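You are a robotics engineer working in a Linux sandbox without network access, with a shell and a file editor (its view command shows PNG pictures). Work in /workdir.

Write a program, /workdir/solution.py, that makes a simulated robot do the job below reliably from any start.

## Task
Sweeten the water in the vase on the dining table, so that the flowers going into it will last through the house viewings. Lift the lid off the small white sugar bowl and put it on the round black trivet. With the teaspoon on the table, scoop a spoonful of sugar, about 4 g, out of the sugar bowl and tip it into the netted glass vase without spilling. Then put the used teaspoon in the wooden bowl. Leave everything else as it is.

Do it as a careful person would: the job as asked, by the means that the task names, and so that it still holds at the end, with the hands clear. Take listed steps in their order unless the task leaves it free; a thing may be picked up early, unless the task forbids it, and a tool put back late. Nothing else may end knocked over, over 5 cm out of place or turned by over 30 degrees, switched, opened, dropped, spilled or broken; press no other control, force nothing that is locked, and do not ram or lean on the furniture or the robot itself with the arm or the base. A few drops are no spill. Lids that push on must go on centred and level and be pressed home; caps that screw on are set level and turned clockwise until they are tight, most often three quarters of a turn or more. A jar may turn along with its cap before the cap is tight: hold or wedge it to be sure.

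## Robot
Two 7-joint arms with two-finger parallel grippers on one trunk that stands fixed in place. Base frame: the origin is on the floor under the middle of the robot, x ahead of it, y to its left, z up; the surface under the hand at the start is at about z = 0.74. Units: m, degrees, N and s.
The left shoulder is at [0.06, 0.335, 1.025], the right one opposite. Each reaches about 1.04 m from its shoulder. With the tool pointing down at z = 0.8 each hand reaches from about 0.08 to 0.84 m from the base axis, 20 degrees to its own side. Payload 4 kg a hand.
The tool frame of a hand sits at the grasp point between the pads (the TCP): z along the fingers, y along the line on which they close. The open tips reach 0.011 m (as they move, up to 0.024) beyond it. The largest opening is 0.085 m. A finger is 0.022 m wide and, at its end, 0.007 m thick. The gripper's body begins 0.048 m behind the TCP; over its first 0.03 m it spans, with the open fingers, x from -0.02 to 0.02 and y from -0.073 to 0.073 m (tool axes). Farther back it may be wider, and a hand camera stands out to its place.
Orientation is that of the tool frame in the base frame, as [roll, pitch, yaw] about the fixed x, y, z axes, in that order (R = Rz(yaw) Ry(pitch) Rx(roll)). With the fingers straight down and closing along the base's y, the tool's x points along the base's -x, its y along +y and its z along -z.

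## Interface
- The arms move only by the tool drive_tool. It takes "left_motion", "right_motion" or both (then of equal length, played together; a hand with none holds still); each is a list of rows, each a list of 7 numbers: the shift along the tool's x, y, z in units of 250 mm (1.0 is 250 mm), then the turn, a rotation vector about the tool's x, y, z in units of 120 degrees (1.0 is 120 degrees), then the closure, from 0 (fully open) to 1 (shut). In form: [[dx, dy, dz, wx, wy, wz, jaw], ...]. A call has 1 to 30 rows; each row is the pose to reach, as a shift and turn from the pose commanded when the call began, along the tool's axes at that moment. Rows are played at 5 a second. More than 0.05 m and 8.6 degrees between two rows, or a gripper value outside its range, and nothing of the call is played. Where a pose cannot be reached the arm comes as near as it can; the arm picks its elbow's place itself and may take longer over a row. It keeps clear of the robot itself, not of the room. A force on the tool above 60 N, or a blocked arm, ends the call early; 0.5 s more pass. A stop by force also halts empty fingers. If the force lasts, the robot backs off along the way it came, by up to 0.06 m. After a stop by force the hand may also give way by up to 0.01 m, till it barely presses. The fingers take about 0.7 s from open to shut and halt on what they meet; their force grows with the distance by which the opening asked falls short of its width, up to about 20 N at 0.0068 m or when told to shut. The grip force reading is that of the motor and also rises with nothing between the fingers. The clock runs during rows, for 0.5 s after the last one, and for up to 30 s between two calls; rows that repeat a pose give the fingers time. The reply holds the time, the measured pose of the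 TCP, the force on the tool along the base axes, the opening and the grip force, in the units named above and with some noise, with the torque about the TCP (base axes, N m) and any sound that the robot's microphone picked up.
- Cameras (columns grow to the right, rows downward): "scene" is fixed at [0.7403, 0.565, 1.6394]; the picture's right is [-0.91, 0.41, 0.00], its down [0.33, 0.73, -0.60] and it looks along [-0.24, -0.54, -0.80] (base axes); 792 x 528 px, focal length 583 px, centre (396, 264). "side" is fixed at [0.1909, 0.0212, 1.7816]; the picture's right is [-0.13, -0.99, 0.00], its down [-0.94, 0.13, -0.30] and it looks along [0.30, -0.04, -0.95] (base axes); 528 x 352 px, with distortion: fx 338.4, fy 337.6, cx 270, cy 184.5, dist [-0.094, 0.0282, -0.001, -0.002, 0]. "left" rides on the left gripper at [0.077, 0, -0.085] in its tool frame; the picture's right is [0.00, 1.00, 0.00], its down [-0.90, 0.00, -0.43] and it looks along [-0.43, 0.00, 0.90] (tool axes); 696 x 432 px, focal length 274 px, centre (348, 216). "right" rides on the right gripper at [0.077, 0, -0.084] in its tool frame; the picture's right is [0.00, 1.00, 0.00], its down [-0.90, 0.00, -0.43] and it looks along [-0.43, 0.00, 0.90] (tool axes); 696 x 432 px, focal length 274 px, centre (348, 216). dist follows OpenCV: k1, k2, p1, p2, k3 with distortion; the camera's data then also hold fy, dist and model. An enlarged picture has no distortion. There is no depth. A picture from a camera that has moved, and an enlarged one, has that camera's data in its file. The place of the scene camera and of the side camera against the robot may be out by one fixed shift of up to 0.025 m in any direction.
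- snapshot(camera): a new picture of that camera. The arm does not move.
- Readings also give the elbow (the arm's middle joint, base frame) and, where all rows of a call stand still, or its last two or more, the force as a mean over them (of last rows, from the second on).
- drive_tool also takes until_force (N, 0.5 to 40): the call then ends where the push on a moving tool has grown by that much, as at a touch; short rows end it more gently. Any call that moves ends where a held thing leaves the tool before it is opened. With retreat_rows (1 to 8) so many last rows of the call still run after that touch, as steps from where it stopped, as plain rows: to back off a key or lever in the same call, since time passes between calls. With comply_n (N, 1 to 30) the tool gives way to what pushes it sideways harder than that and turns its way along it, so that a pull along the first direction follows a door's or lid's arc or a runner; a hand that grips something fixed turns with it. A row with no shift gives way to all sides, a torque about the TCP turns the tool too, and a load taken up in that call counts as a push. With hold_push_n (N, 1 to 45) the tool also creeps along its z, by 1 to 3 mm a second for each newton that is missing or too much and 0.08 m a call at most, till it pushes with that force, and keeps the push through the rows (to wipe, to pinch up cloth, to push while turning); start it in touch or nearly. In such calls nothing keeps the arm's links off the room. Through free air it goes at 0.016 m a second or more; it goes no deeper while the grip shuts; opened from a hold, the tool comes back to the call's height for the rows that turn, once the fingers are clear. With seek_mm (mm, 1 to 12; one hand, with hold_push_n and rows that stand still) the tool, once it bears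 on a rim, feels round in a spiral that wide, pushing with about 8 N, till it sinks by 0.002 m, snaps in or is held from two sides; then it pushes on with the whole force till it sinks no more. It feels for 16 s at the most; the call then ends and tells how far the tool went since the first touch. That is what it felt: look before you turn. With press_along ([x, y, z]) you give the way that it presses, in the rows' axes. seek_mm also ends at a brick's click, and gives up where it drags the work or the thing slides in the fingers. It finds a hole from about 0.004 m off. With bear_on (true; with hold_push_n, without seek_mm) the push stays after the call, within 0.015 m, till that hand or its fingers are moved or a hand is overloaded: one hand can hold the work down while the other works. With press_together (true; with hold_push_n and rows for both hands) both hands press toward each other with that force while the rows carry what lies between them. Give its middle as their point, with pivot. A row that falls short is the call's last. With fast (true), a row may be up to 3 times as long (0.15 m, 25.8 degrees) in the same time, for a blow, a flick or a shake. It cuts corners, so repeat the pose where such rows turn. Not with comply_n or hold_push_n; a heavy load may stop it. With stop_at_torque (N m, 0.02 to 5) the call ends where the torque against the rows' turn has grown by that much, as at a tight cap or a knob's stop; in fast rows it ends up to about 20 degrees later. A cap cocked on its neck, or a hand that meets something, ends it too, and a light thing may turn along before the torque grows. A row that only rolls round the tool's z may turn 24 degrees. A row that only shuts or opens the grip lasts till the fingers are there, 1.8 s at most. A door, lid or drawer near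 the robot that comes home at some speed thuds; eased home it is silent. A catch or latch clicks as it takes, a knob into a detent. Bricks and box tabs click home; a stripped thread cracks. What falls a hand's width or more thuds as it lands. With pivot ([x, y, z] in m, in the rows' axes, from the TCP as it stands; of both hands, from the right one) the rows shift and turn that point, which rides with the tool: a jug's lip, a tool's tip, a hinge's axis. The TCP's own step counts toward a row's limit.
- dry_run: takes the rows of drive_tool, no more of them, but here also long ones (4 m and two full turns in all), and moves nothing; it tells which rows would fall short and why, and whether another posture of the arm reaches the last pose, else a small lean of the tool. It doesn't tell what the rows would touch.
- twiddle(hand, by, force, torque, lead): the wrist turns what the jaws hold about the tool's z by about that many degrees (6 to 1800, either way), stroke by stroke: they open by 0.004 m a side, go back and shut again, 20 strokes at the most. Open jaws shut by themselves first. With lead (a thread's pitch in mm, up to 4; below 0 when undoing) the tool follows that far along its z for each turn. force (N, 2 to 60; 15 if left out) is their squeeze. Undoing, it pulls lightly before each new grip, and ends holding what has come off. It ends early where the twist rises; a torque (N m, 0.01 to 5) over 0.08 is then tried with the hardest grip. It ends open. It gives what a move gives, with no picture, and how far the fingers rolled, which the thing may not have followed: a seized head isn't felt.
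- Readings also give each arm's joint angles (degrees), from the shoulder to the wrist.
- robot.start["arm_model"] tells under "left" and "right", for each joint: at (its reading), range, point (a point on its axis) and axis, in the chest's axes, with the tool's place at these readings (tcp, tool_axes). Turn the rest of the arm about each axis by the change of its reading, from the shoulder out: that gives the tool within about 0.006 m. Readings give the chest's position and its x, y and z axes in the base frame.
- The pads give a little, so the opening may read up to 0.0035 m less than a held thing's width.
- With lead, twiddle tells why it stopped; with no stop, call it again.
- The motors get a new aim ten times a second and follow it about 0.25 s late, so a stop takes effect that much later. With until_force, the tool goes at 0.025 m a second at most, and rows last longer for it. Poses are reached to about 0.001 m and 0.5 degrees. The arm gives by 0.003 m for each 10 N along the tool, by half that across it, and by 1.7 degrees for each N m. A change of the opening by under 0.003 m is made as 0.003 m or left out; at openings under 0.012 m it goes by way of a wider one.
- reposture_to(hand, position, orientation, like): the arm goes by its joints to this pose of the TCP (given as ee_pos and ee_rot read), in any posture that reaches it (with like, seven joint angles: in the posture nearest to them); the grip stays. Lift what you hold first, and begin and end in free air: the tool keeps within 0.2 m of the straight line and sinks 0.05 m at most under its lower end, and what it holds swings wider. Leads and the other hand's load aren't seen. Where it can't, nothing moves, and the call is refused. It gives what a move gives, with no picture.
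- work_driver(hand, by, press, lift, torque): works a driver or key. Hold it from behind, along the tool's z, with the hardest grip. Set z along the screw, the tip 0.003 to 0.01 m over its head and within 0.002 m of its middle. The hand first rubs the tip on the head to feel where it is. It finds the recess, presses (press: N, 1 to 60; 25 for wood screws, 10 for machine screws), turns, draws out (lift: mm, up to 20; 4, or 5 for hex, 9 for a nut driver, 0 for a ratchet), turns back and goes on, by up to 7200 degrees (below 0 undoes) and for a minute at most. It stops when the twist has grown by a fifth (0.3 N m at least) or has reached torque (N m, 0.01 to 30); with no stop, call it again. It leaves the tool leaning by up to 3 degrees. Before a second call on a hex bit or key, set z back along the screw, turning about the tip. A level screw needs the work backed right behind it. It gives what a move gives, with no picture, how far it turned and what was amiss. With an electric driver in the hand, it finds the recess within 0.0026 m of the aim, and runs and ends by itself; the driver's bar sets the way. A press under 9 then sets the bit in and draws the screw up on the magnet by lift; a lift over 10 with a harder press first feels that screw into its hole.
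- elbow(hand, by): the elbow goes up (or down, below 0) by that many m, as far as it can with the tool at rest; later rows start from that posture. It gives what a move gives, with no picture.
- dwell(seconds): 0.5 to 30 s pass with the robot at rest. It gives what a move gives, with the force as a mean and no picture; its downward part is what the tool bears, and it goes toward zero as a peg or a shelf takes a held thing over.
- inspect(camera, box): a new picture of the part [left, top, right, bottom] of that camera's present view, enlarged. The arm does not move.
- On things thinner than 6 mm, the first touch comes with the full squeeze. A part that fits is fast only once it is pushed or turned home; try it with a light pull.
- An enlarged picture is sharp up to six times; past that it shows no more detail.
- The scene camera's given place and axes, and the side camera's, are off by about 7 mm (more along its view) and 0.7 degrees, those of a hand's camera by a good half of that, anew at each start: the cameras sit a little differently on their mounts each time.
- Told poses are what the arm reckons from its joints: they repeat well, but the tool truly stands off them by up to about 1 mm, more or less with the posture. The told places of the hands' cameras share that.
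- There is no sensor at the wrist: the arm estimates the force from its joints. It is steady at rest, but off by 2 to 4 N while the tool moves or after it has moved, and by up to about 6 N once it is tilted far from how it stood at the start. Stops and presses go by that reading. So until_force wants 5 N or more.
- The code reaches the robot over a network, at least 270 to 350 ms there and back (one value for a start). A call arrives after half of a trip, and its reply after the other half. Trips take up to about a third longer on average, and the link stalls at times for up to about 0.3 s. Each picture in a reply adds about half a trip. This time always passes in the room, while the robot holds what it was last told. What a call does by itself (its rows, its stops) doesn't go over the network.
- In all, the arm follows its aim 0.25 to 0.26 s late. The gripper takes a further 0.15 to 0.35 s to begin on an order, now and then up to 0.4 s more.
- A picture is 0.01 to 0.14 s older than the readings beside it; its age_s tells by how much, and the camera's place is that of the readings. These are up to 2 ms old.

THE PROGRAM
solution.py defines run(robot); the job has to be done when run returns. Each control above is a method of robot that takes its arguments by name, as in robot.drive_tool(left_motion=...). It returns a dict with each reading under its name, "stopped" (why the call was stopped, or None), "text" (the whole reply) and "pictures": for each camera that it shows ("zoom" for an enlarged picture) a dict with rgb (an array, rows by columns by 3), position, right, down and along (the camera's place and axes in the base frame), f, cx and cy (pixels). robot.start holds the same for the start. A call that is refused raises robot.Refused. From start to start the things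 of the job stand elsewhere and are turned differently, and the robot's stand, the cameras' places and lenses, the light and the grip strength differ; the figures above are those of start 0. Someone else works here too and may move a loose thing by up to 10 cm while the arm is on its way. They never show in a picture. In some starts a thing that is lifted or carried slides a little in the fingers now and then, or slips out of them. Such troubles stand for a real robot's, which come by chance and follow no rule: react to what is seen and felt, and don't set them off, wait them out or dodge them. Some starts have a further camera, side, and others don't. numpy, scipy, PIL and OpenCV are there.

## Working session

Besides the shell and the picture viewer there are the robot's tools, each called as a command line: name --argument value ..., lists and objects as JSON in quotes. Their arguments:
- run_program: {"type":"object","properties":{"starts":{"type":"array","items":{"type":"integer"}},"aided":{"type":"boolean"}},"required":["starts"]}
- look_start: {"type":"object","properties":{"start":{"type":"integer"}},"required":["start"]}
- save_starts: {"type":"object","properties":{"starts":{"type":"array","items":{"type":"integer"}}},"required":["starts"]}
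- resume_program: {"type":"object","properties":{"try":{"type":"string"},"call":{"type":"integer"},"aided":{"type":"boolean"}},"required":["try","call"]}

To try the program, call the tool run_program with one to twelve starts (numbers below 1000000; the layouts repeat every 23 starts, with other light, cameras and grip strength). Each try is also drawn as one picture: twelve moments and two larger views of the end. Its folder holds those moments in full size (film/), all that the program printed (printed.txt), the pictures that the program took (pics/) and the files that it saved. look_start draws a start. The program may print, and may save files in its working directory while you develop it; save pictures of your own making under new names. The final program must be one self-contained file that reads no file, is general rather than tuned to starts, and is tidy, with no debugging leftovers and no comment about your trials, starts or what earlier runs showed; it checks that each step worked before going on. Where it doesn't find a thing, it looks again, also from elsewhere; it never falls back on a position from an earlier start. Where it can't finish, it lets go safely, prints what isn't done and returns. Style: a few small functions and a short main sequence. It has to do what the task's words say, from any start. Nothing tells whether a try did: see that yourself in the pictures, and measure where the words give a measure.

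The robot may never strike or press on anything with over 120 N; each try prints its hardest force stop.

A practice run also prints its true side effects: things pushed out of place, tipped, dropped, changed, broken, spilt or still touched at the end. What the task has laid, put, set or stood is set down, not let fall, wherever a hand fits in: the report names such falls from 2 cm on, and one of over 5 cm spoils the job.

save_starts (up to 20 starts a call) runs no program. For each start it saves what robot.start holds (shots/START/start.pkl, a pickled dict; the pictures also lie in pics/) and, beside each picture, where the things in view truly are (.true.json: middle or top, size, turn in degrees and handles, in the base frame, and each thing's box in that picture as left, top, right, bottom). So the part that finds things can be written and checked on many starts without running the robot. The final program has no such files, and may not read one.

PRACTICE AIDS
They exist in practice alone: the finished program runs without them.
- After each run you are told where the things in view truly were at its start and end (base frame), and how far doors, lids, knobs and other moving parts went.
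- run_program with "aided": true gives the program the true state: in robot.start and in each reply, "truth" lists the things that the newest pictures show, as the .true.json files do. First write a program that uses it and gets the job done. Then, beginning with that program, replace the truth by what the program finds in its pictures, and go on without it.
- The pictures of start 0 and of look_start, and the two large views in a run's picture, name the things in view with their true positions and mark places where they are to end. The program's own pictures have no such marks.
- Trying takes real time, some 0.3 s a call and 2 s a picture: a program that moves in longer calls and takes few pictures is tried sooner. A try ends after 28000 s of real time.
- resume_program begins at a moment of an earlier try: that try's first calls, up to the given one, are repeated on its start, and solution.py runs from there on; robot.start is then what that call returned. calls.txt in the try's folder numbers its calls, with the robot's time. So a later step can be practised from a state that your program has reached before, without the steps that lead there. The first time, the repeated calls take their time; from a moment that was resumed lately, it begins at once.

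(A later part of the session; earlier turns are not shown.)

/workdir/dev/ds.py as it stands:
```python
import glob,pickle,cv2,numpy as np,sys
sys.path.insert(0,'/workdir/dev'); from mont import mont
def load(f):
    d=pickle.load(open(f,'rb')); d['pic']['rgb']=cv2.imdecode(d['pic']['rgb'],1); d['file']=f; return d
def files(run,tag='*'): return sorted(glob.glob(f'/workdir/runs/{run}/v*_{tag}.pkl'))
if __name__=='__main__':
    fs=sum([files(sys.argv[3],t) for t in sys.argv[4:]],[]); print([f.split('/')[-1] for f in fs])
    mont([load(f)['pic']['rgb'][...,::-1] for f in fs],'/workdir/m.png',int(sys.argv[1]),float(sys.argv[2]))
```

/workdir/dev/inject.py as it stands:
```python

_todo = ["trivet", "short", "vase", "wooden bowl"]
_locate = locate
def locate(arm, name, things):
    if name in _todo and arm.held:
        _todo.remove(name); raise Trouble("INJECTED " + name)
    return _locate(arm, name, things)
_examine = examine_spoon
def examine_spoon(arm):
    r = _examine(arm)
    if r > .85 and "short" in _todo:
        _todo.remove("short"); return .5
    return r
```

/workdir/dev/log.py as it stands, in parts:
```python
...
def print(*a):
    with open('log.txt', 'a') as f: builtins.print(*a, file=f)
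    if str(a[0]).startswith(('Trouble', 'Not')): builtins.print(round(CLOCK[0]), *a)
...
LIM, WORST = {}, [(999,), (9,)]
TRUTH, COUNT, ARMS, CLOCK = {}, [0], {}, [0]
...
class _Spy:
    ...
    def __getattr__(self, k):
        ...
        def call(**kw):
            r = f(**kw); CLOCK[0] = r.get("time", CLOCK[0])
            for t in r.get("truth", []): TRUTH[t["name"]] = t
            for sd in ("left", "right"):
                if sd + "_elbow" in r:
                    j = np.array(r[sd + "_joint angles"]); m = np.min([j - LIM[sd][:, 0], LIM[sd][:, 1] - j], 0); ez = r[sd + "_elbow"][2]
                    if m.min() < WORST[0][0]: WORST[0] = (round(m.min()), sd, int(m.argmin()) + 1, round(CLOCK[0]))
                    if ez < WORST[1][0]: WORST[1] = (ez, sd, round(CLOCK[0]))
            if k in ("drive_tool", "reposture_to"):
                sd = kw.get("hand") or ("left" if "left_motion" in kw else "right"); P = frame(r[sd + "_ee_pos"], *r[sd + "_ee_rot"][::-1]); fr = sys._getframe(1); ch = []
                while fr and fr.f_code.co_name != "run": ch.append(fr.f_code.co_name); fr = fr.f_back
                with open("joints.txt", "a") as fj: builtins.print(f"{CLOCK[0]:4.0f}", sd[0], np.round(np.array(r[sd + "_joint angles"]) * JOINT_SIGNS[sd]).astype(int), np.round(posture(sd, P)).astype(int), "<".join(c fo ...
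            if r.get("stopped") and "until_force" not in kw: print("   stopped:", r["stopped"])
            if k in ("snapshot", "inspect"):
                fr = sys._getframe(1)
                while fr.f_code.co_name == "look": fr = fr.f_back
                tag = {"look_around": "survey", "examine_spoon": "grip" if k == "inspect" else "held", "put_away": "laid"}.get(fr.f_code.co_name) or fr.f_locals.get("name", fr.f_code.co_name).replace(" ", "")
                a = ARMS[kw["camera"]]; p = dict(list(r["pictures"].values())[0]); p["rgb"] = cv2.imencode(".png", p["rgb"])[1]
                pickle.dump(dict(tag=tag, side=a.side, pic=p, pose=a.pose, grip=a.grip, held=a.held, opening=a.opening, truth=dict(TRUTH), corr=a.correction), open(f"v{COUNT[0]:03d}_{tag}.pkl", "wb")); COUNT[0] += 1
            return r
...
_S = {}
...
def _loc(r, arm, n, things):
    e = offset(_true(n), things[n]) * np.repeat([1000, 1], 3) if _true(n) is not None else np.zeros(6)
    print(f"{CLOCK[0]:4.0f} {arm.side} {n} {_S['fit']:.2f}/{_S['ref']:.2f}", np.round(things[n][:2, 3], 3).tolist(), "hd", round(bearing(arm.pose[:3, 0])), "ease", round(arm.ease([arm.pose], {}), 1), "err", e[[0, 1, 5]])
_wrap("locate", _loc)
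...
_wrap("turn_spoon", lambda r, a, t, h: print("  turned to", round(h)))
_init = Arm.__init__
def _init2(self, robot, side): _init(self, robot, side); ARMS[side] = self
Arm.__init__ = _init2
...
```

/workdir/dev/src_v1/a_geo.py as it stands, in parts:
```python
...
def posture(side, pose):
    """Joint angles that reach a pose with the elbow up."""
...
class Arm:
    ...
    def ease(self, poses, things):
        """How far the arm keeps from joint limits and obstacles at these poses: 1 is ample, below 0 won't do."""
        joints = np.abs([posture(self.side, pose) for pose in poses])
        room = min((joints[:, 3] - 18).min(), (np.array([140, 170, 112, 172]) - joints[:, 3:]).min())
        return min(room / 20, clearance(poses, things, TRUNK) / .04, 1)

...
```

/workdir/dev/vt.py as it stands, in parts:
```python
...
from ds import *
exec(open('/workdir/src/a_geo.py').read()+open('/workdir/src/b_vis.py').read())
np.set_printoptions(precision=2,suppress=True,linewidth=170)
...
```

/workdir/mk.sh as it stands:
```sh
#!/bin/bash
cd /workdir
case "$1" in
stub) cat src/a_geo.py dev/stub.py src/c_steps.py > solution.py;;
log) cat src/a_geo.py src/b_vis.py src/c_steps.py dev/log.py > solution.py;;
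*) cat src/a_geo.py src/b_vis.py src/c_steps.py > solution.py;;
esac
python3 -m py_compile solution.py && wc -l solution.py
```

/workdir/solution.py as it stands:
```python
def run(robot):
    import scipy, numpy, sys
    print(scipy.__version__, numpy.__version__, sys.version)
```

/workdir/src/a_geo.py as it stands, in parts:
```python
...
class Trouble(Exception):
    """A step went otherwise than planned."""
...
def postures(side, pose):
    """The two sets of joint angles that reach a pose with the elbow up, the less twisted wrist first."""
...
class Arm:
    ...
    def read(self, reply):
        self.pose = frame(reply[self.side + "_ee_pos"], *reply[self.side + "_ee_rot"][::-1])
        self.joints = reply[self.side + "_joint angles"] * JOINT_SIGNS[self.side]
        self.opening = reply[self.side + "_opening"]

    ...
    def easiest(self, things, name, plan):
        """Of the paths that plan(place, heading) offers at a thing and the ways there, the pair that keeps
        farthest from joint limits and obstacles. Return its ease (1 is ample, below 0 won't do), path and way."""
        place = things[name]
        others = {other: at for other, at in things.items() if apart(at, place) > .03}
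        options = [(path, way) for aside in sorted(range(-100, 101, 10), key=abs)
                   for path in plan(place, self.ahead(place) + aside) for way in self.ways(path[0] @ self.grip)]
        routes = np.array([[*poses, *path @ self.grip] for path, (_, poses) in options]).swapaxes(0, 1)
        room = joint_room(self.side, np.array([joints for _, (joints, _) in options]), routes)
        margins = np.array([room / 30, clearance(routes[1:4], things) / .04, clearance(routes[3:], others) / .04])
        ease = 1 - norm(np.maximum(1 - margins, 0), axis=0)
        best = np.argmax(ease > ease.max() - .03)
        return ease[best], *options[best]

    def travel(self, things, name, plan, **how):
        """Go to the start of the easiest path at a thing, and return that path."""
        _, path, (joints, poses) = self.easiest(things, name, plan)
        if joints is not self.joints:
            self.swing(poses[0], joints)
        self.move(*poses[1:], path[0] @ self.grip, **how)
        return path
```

```bash
cd /workdir && python3 - <<'E'
def rep(a,b):
    global s
    assert a in s,a
    s=s.replace(a,b)
p='/workdir/src/a_geo.py'; s=open(p).read()
rep("""        _, path, (joints, poses) = self.easiest(things, name, plan)
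""","""        ease, path, (joints, poses) = self.easiest(things, name, plan)
        if ease < -1:
            raise Trouble(f"the {name} is out of reach")
""")
rep("(1 is ample, below 0 won't do)","(1 is ample, 0 leaves no margin)")
open(p,'w').write(s)
p='/workdir/dev/log.py'; s=open(p).read()
rep("posture(sd, P)","postures(sd, P)[0]")
rep("round(arm.ease([arm.pose], {}), 1)","round(_S.get('ease', 9), 2)")
rep("_init = Arm.__init__\n","""_easiest = Arm.easiest
def _e2(self, *a):
    r = _easiest(self, *a); _S["ease"] = r[0]; return r
Arm.easiest = _e2
_init = Arm.__init__
""")
rep("if m.min() < WORST[0][0]:","if m.min() < WORST[0][0] and CLOCK[0] > 60 and sys._getframe(2).f_code.co_name not in ('swing', 'park', 'look_around'):")
open(p,'w').write(s)
E
./mk.sh log && cat dev/inject.py >> solution.py
```

```text
773 solution.py
```

run_program --starts '[20,6,4,14]' --aided true

```text
start 20: the program ran to its end; ended at 577 s after 182 calls; force stops 0; side effects: sugar bowl lid was dropped, not set down; picture: runs/030_start20/film.png
truly, at the start (base frame, m): sugar bowl lid middle [0.63, 0.45, 0.816], turned -90.0 degrees; trivet middle [0.62, 0.72, 0.749], turned -90.0 degrees; teaspoon middle [0.629, 0.104, 0.747], turned 32.0 degrees; sugar bowl middle [0.63, 0.45, 0.772], turned -90.0 degrees; netted glass vase middle [1.023, 0.444, 0.839], turned 125.0 degrees; wooden bowl middle [0.397, 0.32, 0.799], turned -133.0 degrees; checked place mat middle [0.362, 0.534, 0.741], its own corners [[0.213, 0.761, 0.742], [0.214, 0.319, 0.742], [0.506, 0.312, 0.742], [0.505, 0.754, 0.742]], 100% lying open
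truly, at the end (base frame, m): sugar bowl lid middle [0.758, 0.846, 0.761], turned 100.0 degrees; trivet middle [0.62, 0.72, 0.749], turned -90.0 degrees; teaspoon middle [0.629, 0.104, 0.747], turned 32.0 degrees; sugar bowl middle [0.63, 0.45, 0.772], turned -90.0 degrees; netted glass vase middle [1.023, 0.444, 0.839], turned 125.0 degrees; wooden bowl middle [0.397, 0.32, 0.799], turned -133.0 degrees
95 Trouble: INJECTED trivet
97 Trouble: the lid slipped out
177 Trouble: the fingers missed the lid
254 Trouble: the fingers missed the lid
334 Trouble: the fingers missed the lid
411 Trouble: the fingers missed the lid
487 Trouble: the fingers missed the lid
567 Trouble: the fingers missed the lid
577 Not done: put the lid on the trivet; tip a spoonful of sugar into the vase; lay the spoon in the wooden bowl

start 6: the program ran to its end; ended at 926 s after 318 calls; force stops 0; side effects: none; picture: runs/030_start6/film.png
truly, at the start (base frame, m): sugar bowl lid middle [0.73, 0.05, 0.816], turned -90.0 degrees; trivet middle [0.72, 0.32, 0.749], turned -90.0 degrees; teaspoon middle [0.472, -0.302, 0.747], turned -64.0 degrees; sugar bowl middle [0.73, 0.05, 0.772], turned -90.0 degrees; netted glass vase middle [0.896, 0.054, 0.839], turned -44.0 degrees; wooden bowl middle [0.441, -0.064, 0.798], turned -47.0 degrees; checked place mat middle [0.461, 0.134, 0.741], its own corners [[0.312, 0.361, 0.742], [0.314, -0.081, 0.742], [0.606, -0.088, 0.742], [0.605, 0.354, 0.742]], 100% lying open
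truly, at the end (base frame, m): sugar bowl lid middle [0.722, 0.32, 0.776], turned -38.0 degrees; trivet middle [0.72, 0.32, 0.749], turned -90.0 degrees; teaspoon middle [0.53, -0.302, 0.747], turned -24.0 degrees; sugar bowl middle [0.73, 0.05, 0.772], turned -90.0 degrees; netted glass vase middle [0.896, 0.054, 0.839], turned -44.0 degrees; wooden bowl middle [0.441, -0.064, 0.798], turned -47.0 degrees
94 Trouble: INJECTED trivet
219 Trouble: the fingers missed the spoon
350 Trouble: it found no way there; nothing moved
468 Trouble: it found no way there; nothing moved
581 Trouble: it found no way there; nothing moved
694 Trouble: it found no way there; nothing moved
805 Trouble: it found no way there; nothing moved
913 Trouble: it found no way there; nothing moved
925 Trouble: it found no way there; nothing moved
926 Not done: tip a spoonful of sugar into the vase; lay the spoon in the wooden bowl

start 4: the program ran to its end; ended at 873 s after 301 calls; force stops 0; side effects: none; picture: runs/030_start4/film.png
truly, at the start (base frame, m): sugar bowl lid middle [0.63, -0.25, 0.816], turned -90.0 degrees; trivet middle [0.62, 0.02, 0.749], turned -90.0 degrees; teaspoon middle [0.658, -0.596, 0.747], turned 122.0 degrees; sugar bowl middle [0.63, -0.25, 0.772], turned -90.0 degrees; netted glass vase middle [1.034, -0.275, 0.839], turned 45.0 degrees; wooden bowl middle [0.336, -0.16, 0.798], turned -113.0 degrees; checked place mat middle [0.361, -0.166, 0.741], its own corners [[0.212, 0.061, 0.742], [0.214, -0.381, 0.742], [0.506, -0.388, 0.742], [0.505, 0.054, 0.742]], 100% lying open
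truly, at the end (base frame, m): sugar bowl lid middle [0.623, 0.029, 0.776], turned -72.0 degrees; trivet middle [0.62, 0.02, 0.749], turned -90.0 degrees; teaspoon middle [0.633, -0.555, 0.747], turned 28.0 degrees; sugar bowl middle [0.63, -0.25, 0.772], turned -90.0 degrees; netted glass vase middle [1.034, -0.275, 0.839], turned 45.0 degrees; wooden bowl middle [0.336, -0.16, 0.798], turned -113.0 degrees; checked place mat middle [0.976, -0.535, 0.741], its own corners [[0.749, -0.684, 0.742], [1.191, -0.682, 0.742], [1.198, -0.39, 0.742], [0.756, -0.391, 0.743]], 100% lying open
90 Trouble: INJECTED trivet
262 Trouble: it found no way there; nothing moved
393 Trouble: the spoon came up short
526 Trouble: it found no way there; nothing moved
530 Trouble: the spoon slipped out
640 Trouble: the spoon lay upside down and had to be turned over
738 Trouble: the spoon slipped out
869 Trouble: it found no way there; nothing moved
873 Trouble: the spoon slipped out
873 Not done: tip a spoonful of sugar into the vase; lay the spoon in the wooden bowl

start 14: the program ran to its end; ended at 1027 s after 325 calls; force stops 0; side effects: none; picture: runs/030_start14/film.png
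truly, at the start (base frame, m): sugar bowl lid middle [0.63, -0.05, 0.816], turned -90.0 degrees; trivet middle [0.62, 0.22, 0.749], turned -90.0 degrees; teaspoon middle [0.435, -0.373, 0.747], turned -35.0 degrees; sugar bowl middle [0.63, -0.05, 0.772], turned -90.0 degrees; netted glass vase middle [0.954, -0.045, 0.839], turned 0.0 degrees; wooden bowl middle [0.288, -0.01, 0.798], turned -112.0 degrees; checked place mat middle [0.361, 0.034, 0.741], its own corners [[0.213, 0.261, 0.742], [0.214, -0.181, 0.742], [0.506, -0.188, 0.742], [0.505, 0.254, 0.742]], 100% lying open; salt shaker middle [0.45, 0.4, 0.784], turned -90.0 degrees
truly, at the end (base frame, m): sugar bowl lid middle [0.62, 0.22, 0.776], turned -50.0 degrees; trivet middle [0.62, 0.22, 0.749], turned -90.0 degrees; teaspoon middle [0.428, -0.384, 0.747], turned 68.0 degrees; sugar bowl middle [0.63, -0.05, 0.772], turned -90.0 degrees; netted glass vase middle [0.954, -0.045, 0.839], turned 0.0 degrees; wooden bowl middle [0.288, -0.01, 0.798], turned -112.0 degrees
94 Trouble: INJECTED trivet
271 Trouble: it found no way there; nothing moved
390 Trouble: the spoon slipped out
506 Trouble: it found no way there; nothing moved
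628 Trouble: it found no way there; nothing moved
753 Trouble: it found no way there; nothing moved
874 Trouble: it found no way there; nothing moved
1002 Trouble: it found no way there; nothing moved
1026 Not done: tip a spoonful of sugar into the vase; lay the spoon in the wooden bowl
```

```bash
cd /workdir && tail -qn1 runs/030_*/log.txt; python3 dev/st.py '030_*'
```

```text
end 1026.5 [(20, 'right', 6, 508), (1.2249, 'right', 745)]
end 577.1 [(35, 'left', 4, 569), (1.3301, 'left', 95)]
end 873.1 [(9, 'right', 6, 743), (1.053, 'right', 727)]
end 926.3 [(30, 'right', 6, 372), (1.1908, 'left', 796)]
dip@spoon            17 -0.50 -0.50 0.00 1.30 5.60
dip@sugar bowl       2 3.40 5.50 4.45 3.40 5.50
ease                 45 0.34 0.35 1.00 1.00 1.00
err lid              16 0.28 0.67 2.05 415.82 416.24
err spoon            24 0.22 0.22 1.65 3.96 7.64
err sugar bowl       2 2.09 4.39 3.24 2.09 4.39
err trivet           3 0.94 1.27 1.27 1.27 8.61
fill                 18 0.16 0.18 0.27 0.34 0.38
fill full            1 1.00 1.00 1.00 1.00 1.00
held err             19 0.81 1.00 1.71 2.61 3.38
held fit             18 1.00 1.03 1.17 1.26 1.29
held fit full        1 0.78 0.78 0.78 0.78 0.78
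see lid              16 1.02 1.05 1.62 1.68 1.69
see spoon            24 1.09 1.20 1.46 1.57 1.58
see sugar bowl       2 0.77 0.95 0.86 0.77 0.95
see trivet           3 0.36 0.37 0.37 0.37 0.38
seek lid             52 1.07 1.09 1.76 2.20 2.26
seek lid wrong       30 1.02 1.02 1.29 1.52 1.53
seek spoon           30 1.26 1.27 1.58 1.86 1.88
seek trivet          30 0.65 0.65 0.78 0.82 0.84
seek vase            30 0.73 0.75 0.82 1.10 1.10
seek wooden bowl     30 0.68 0.69 0.79 0.94 0.94
slid@spoon           17 -0.80 -0.80 -0.40 1.00 7.60
slid@sugar bowl      2 7.90 8.80 8.35 7.90 8.80
```

```bash
cd /workdir && head -30 runs/030_start20/log.txt; sed -n 18,34p runs/030_start20/joints.txt | cut -c1-130; python3 dev/ds.py 3 .75 030_start20 lid trivet; python3 - <<'E'
import sys; sys.path.insert(0,'/workdir/dev')
from ds import *
for f in files('030_start20','lid')[:3]: print(load(f)['truth']['sugar bowl lid'])
E
grep -v -E "look_around|fingers" runs/030_start14/joints.txt | sed -n 28,48p | cut -c1-130
```

```text
  calib [-0.9 -2.9 -4.9  4.2  0.9  1.6]
  calib [-2.1 -2.   7.6  1.8  2.2 -1. ]
  seek lid z0.798 2.26 [0.632, 0.452] 0 err 3
  seek trivet z0.740 0.66 [0.622, 0.72] 0 err 2
  seek vase z0.740 0.79 [1.024, 0.442] 0 err 2
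  seek wooden bowl z0.740 0.71 [0.396, 0.324] 0 err 4
  seek spoon z0.740 1.88 [0.63, 0.104] 30 err 1
  84 left lid 1.63/1.59 [0.631, 0.449] hd 12 ease 1.0 err [ 1.2 -0.7  0. ]
Trouble: INJECTED trivet
   stopped: stopped in row 6 (left hand): the held thing left the tool; the commanded pose is now the measured one
Trouble: the lid slipped out
  seek lid z0.798 1.52 [0.632, 0.454] 0 err 412
  seek lid z0.758 1.20 [0.626, 0.442] 0 err 425
  seek lid z0.740 1.07 [0.63, 0.456] 0 err 410
  seek trivet z0.740 0.67 [0.622, 0.72] 0 err 2
  seek vase z0.740 0.77 [1.022, 0.444] 0 err 1
  seek wooden bowl z0.740 0.72 [0.394, 0.322] 0 err 4
  seek spoon z0.740 1.86 [0.63, 0.104] 30 err 1
 172 left lid 1.05/0.90 [0.632, 0.451] hd 12 ease 1.0 err [-125.5 -394.8    0. ]
Trouble: the fingers missed the lid
  seek lid z0.798 1.50 [0.632, 0.454] 0 err 412
  seek lid z0.758 1.21 [0.626, 0.444] 0 err 423
  seek lid z0.740 1.02 [1.156, 0.27] 0 err 700
  seek trivet z0.740 0.67 [0.622, 0.72] 0 err 2
  seek vase z0.740 0.78 [1.022, 0.442] 0 err 2
  seek wooden bowl z0.740 0.70 [0.396, 0.324] 0 err 4
  seek spoon z0.740 1.85 [0.63, 0.104] 30 err 1
 250 left lid 1.02/0.94 [0.632, 0.45] hd 12 ease 1.0 err [-125.9 -396.3    0. ]
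Trouble: the fingers missed the lid
  seek lid z0.798 1.51 [0.632, 0.454] 0 err 412
  95 l [34 44  2 89 -7 17  7] [34 43  0 90  0 17  0] travel<approach<move_lid
  97 l [29 29  4 86 -5 35  5] [30 29  0 86 -1 35  2] travel<let_go
  98 r [-20 -17  -2  90  10  79 -22] [-22 -17   0  90  11  79 -21] swing<park<let_go
 100 l [29 29  3 86 -5 36  5] [30 29  0 86 -1 35  2] fingers<release<let_go
 102 l [28 27  4 80 -4 44  5] [30 26  0 80 -1 43  2] release<let_go
 103 l [28 25  4 72 -4 54  4] [30 25  0 72 -1 53  1] swing<park<let_go
 106 l [ 20 -17   2  90 -11  79  22] [ 22 -17   0  90 -11  79  22] swing<park<let_go
 107 r [-20 -17  -2  90  10  79 -22] [-22 -17   0  90  11  79 -21] swing<park<let_go
 114 l [ -16   28    3   58   25   99 -102] [ -15   29    0   58   26  100 -103] swing<look_around<survey
 116 l [ -16   29    3   58   25   99 -102] [ -15   29    0   58   27  100 -103] look_around<survey
 119 l [ 36  11 -24  88   9  34  -6] [16 10  0 89 -1 34  1] look_around<survey
 123 l [ 71  38 -56  56   4  96  83] [ 47  29   0  58 -27 100 103] look_around<survey
 128 l [ 21 -17   2  90 -11  79  23] [ 22 -17   0  90 -11  79  22] swing<park<look_around<survey
 133 r [   2   29    3   58   25  100 -102] [   4   29    0   58   26  100 -103] swing<look_around<survey
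 134 r [   2   29    3   58   25  100 -103] [   4   29    0   58   26  100 -103] look_around<survey
 138 r [ 50   9 -19  90   8  34  -8] [35 10  0 89 -1 33  0] look_around<survey
 142 r [ 89  32 -46  61  -5  95  87] [ 66  29   0  58 -27 100 103] look_around<survey
['v006_lid.pkl', 'v013_lid.pkl', 'v020_lid.pkl', 'v027_lid.pkl', 'v034_lid.pkl', 'v041_lid.pkl', 'v048_lid.pkl']
{'name': 'sugar bowl lid', 'centre': [0.63, 0.45, 0.816], 'size': [0.078, 0.078, 0.036], 'yaw': -90.0, 'tilt': 0, 'foot_top_z': [0.798, 0.834], 'handles': [[0.63, 0.45, 0.83]]}
{'name': 'sugar bowl lid', 'centre': [0.758, 0.846, 0.761], 'size': [0.078, 0.078, 0.036], 'yaw': 100.0, 'tilt': 2, 'foot_top_z': [0.742, 0.781], 'handles': [[0.758, 0.846, 0.775]]}
{'name': 'sugar bowl lid', 'centre': [0.758, 0.846, 0.761], 'size': [0.078, 0.078, 0.036], 'yaw': 100.0, 'tilt': 2, 'foot_top_z': [0.742, 0.781], 'handles': [[0.758, 0.846, 0.775]]}
 234 r [-21 -17  -2  90  11  79 -22] [-22 -17   0  90  11  79 -22] swing<park<turn_spoon<take_spoon<sweeten
 245 r [ -53   19    0  103 -130  -94   48] [ -53   19    0  104   51   94 -131] swing<travel<approach<take_spoon<sweeten
 249 r [ -54   54    0  114 -123  -66   11] [ -53   55    0  115 -122  -66   11] travel<approach<take_spoon<sweeten
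 254 r [ -55   55   -2  111 -127  -69   12] [ -56   55    0  111 -127  -67   12] take_spoon<sweeten
 256 r [ -55   60   -2  109 -126  -68   10] [ -56   60    0  110 -126  -66   10] take_spoon<sweeten
 258 r [ -55   61   -2  108 -125  -67    9] [ -56   61    0  109 -126  -65    9] take_spoon<sweeten
 259 r [ -55   60   -2  109 -125  -67    9] [ -56   60    0  110 -126  -65    9] take_spoon<sweeten
 261 r [ -53   59    0  111 -123  -65    9] [ -53   59    0  112 -123  -65    9] take_spoon<sweeten
 262 r [ -53   61    0  111 -122  -64    8] [ -53   61    0  112 -122  -63    7] take_spoon<sweeten
 266 r [ -53   57   -1  112 -123  -66   10] [ -53   57    0  113 -123  -65   10] take_spoon<sweeten
 271 r [ -51   20   -3  102 -130  -96   48] [ -53   20    0  103   50   95 -131] swing<travel<approach<scoop<sweeten
 273 l [ 23 -17   0  90 -12  79  23] [ 22 -17   0  90 -11  79  21] swing<park<let_go
 274 r [ -51   20   -3  102 -130  -96   48] [ -53   19    0  103   50   95 -132] swing<travel<let_go
 277 r [ -53   55   -1  113 -124  -66   10] [ -53   55    0  114 -123  -65   10] travel<let_go
 280 r [ -53   61    0  111 -122  -64    7] [ -53   61    0  112 -122  -64    7] let_go
 283 r [ -53   54    0  113 -124  -67   12] [ -53   54    0  114 -124  -66   12] release<let_go
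 286 r [ -51   20   -2  102 -130  -96   48] [ -53   19    0  103   50   95 -132] swing<park<let_go
 296 r [-20 -17  -2  90  10  79 -22] [-22 -17   0  90  11  79 -22] swing<park<let_go
 370 r [ -52   20   -2  101 -130  -96   48] [ -53   20    0  102   50   95 -132] swing<travel<approach<take_spoon<sweeten
 373 r [ -53   55    0  112 -125  -67   13] [ -53   55    0  113 -125  -67   12] travel<approach<take_spoon<sweeten
 378 r [ -55   55   -2  110 -127  -70   13] [ -56   55    0  110 -128  -68   13] take_spoon<sweeten
```

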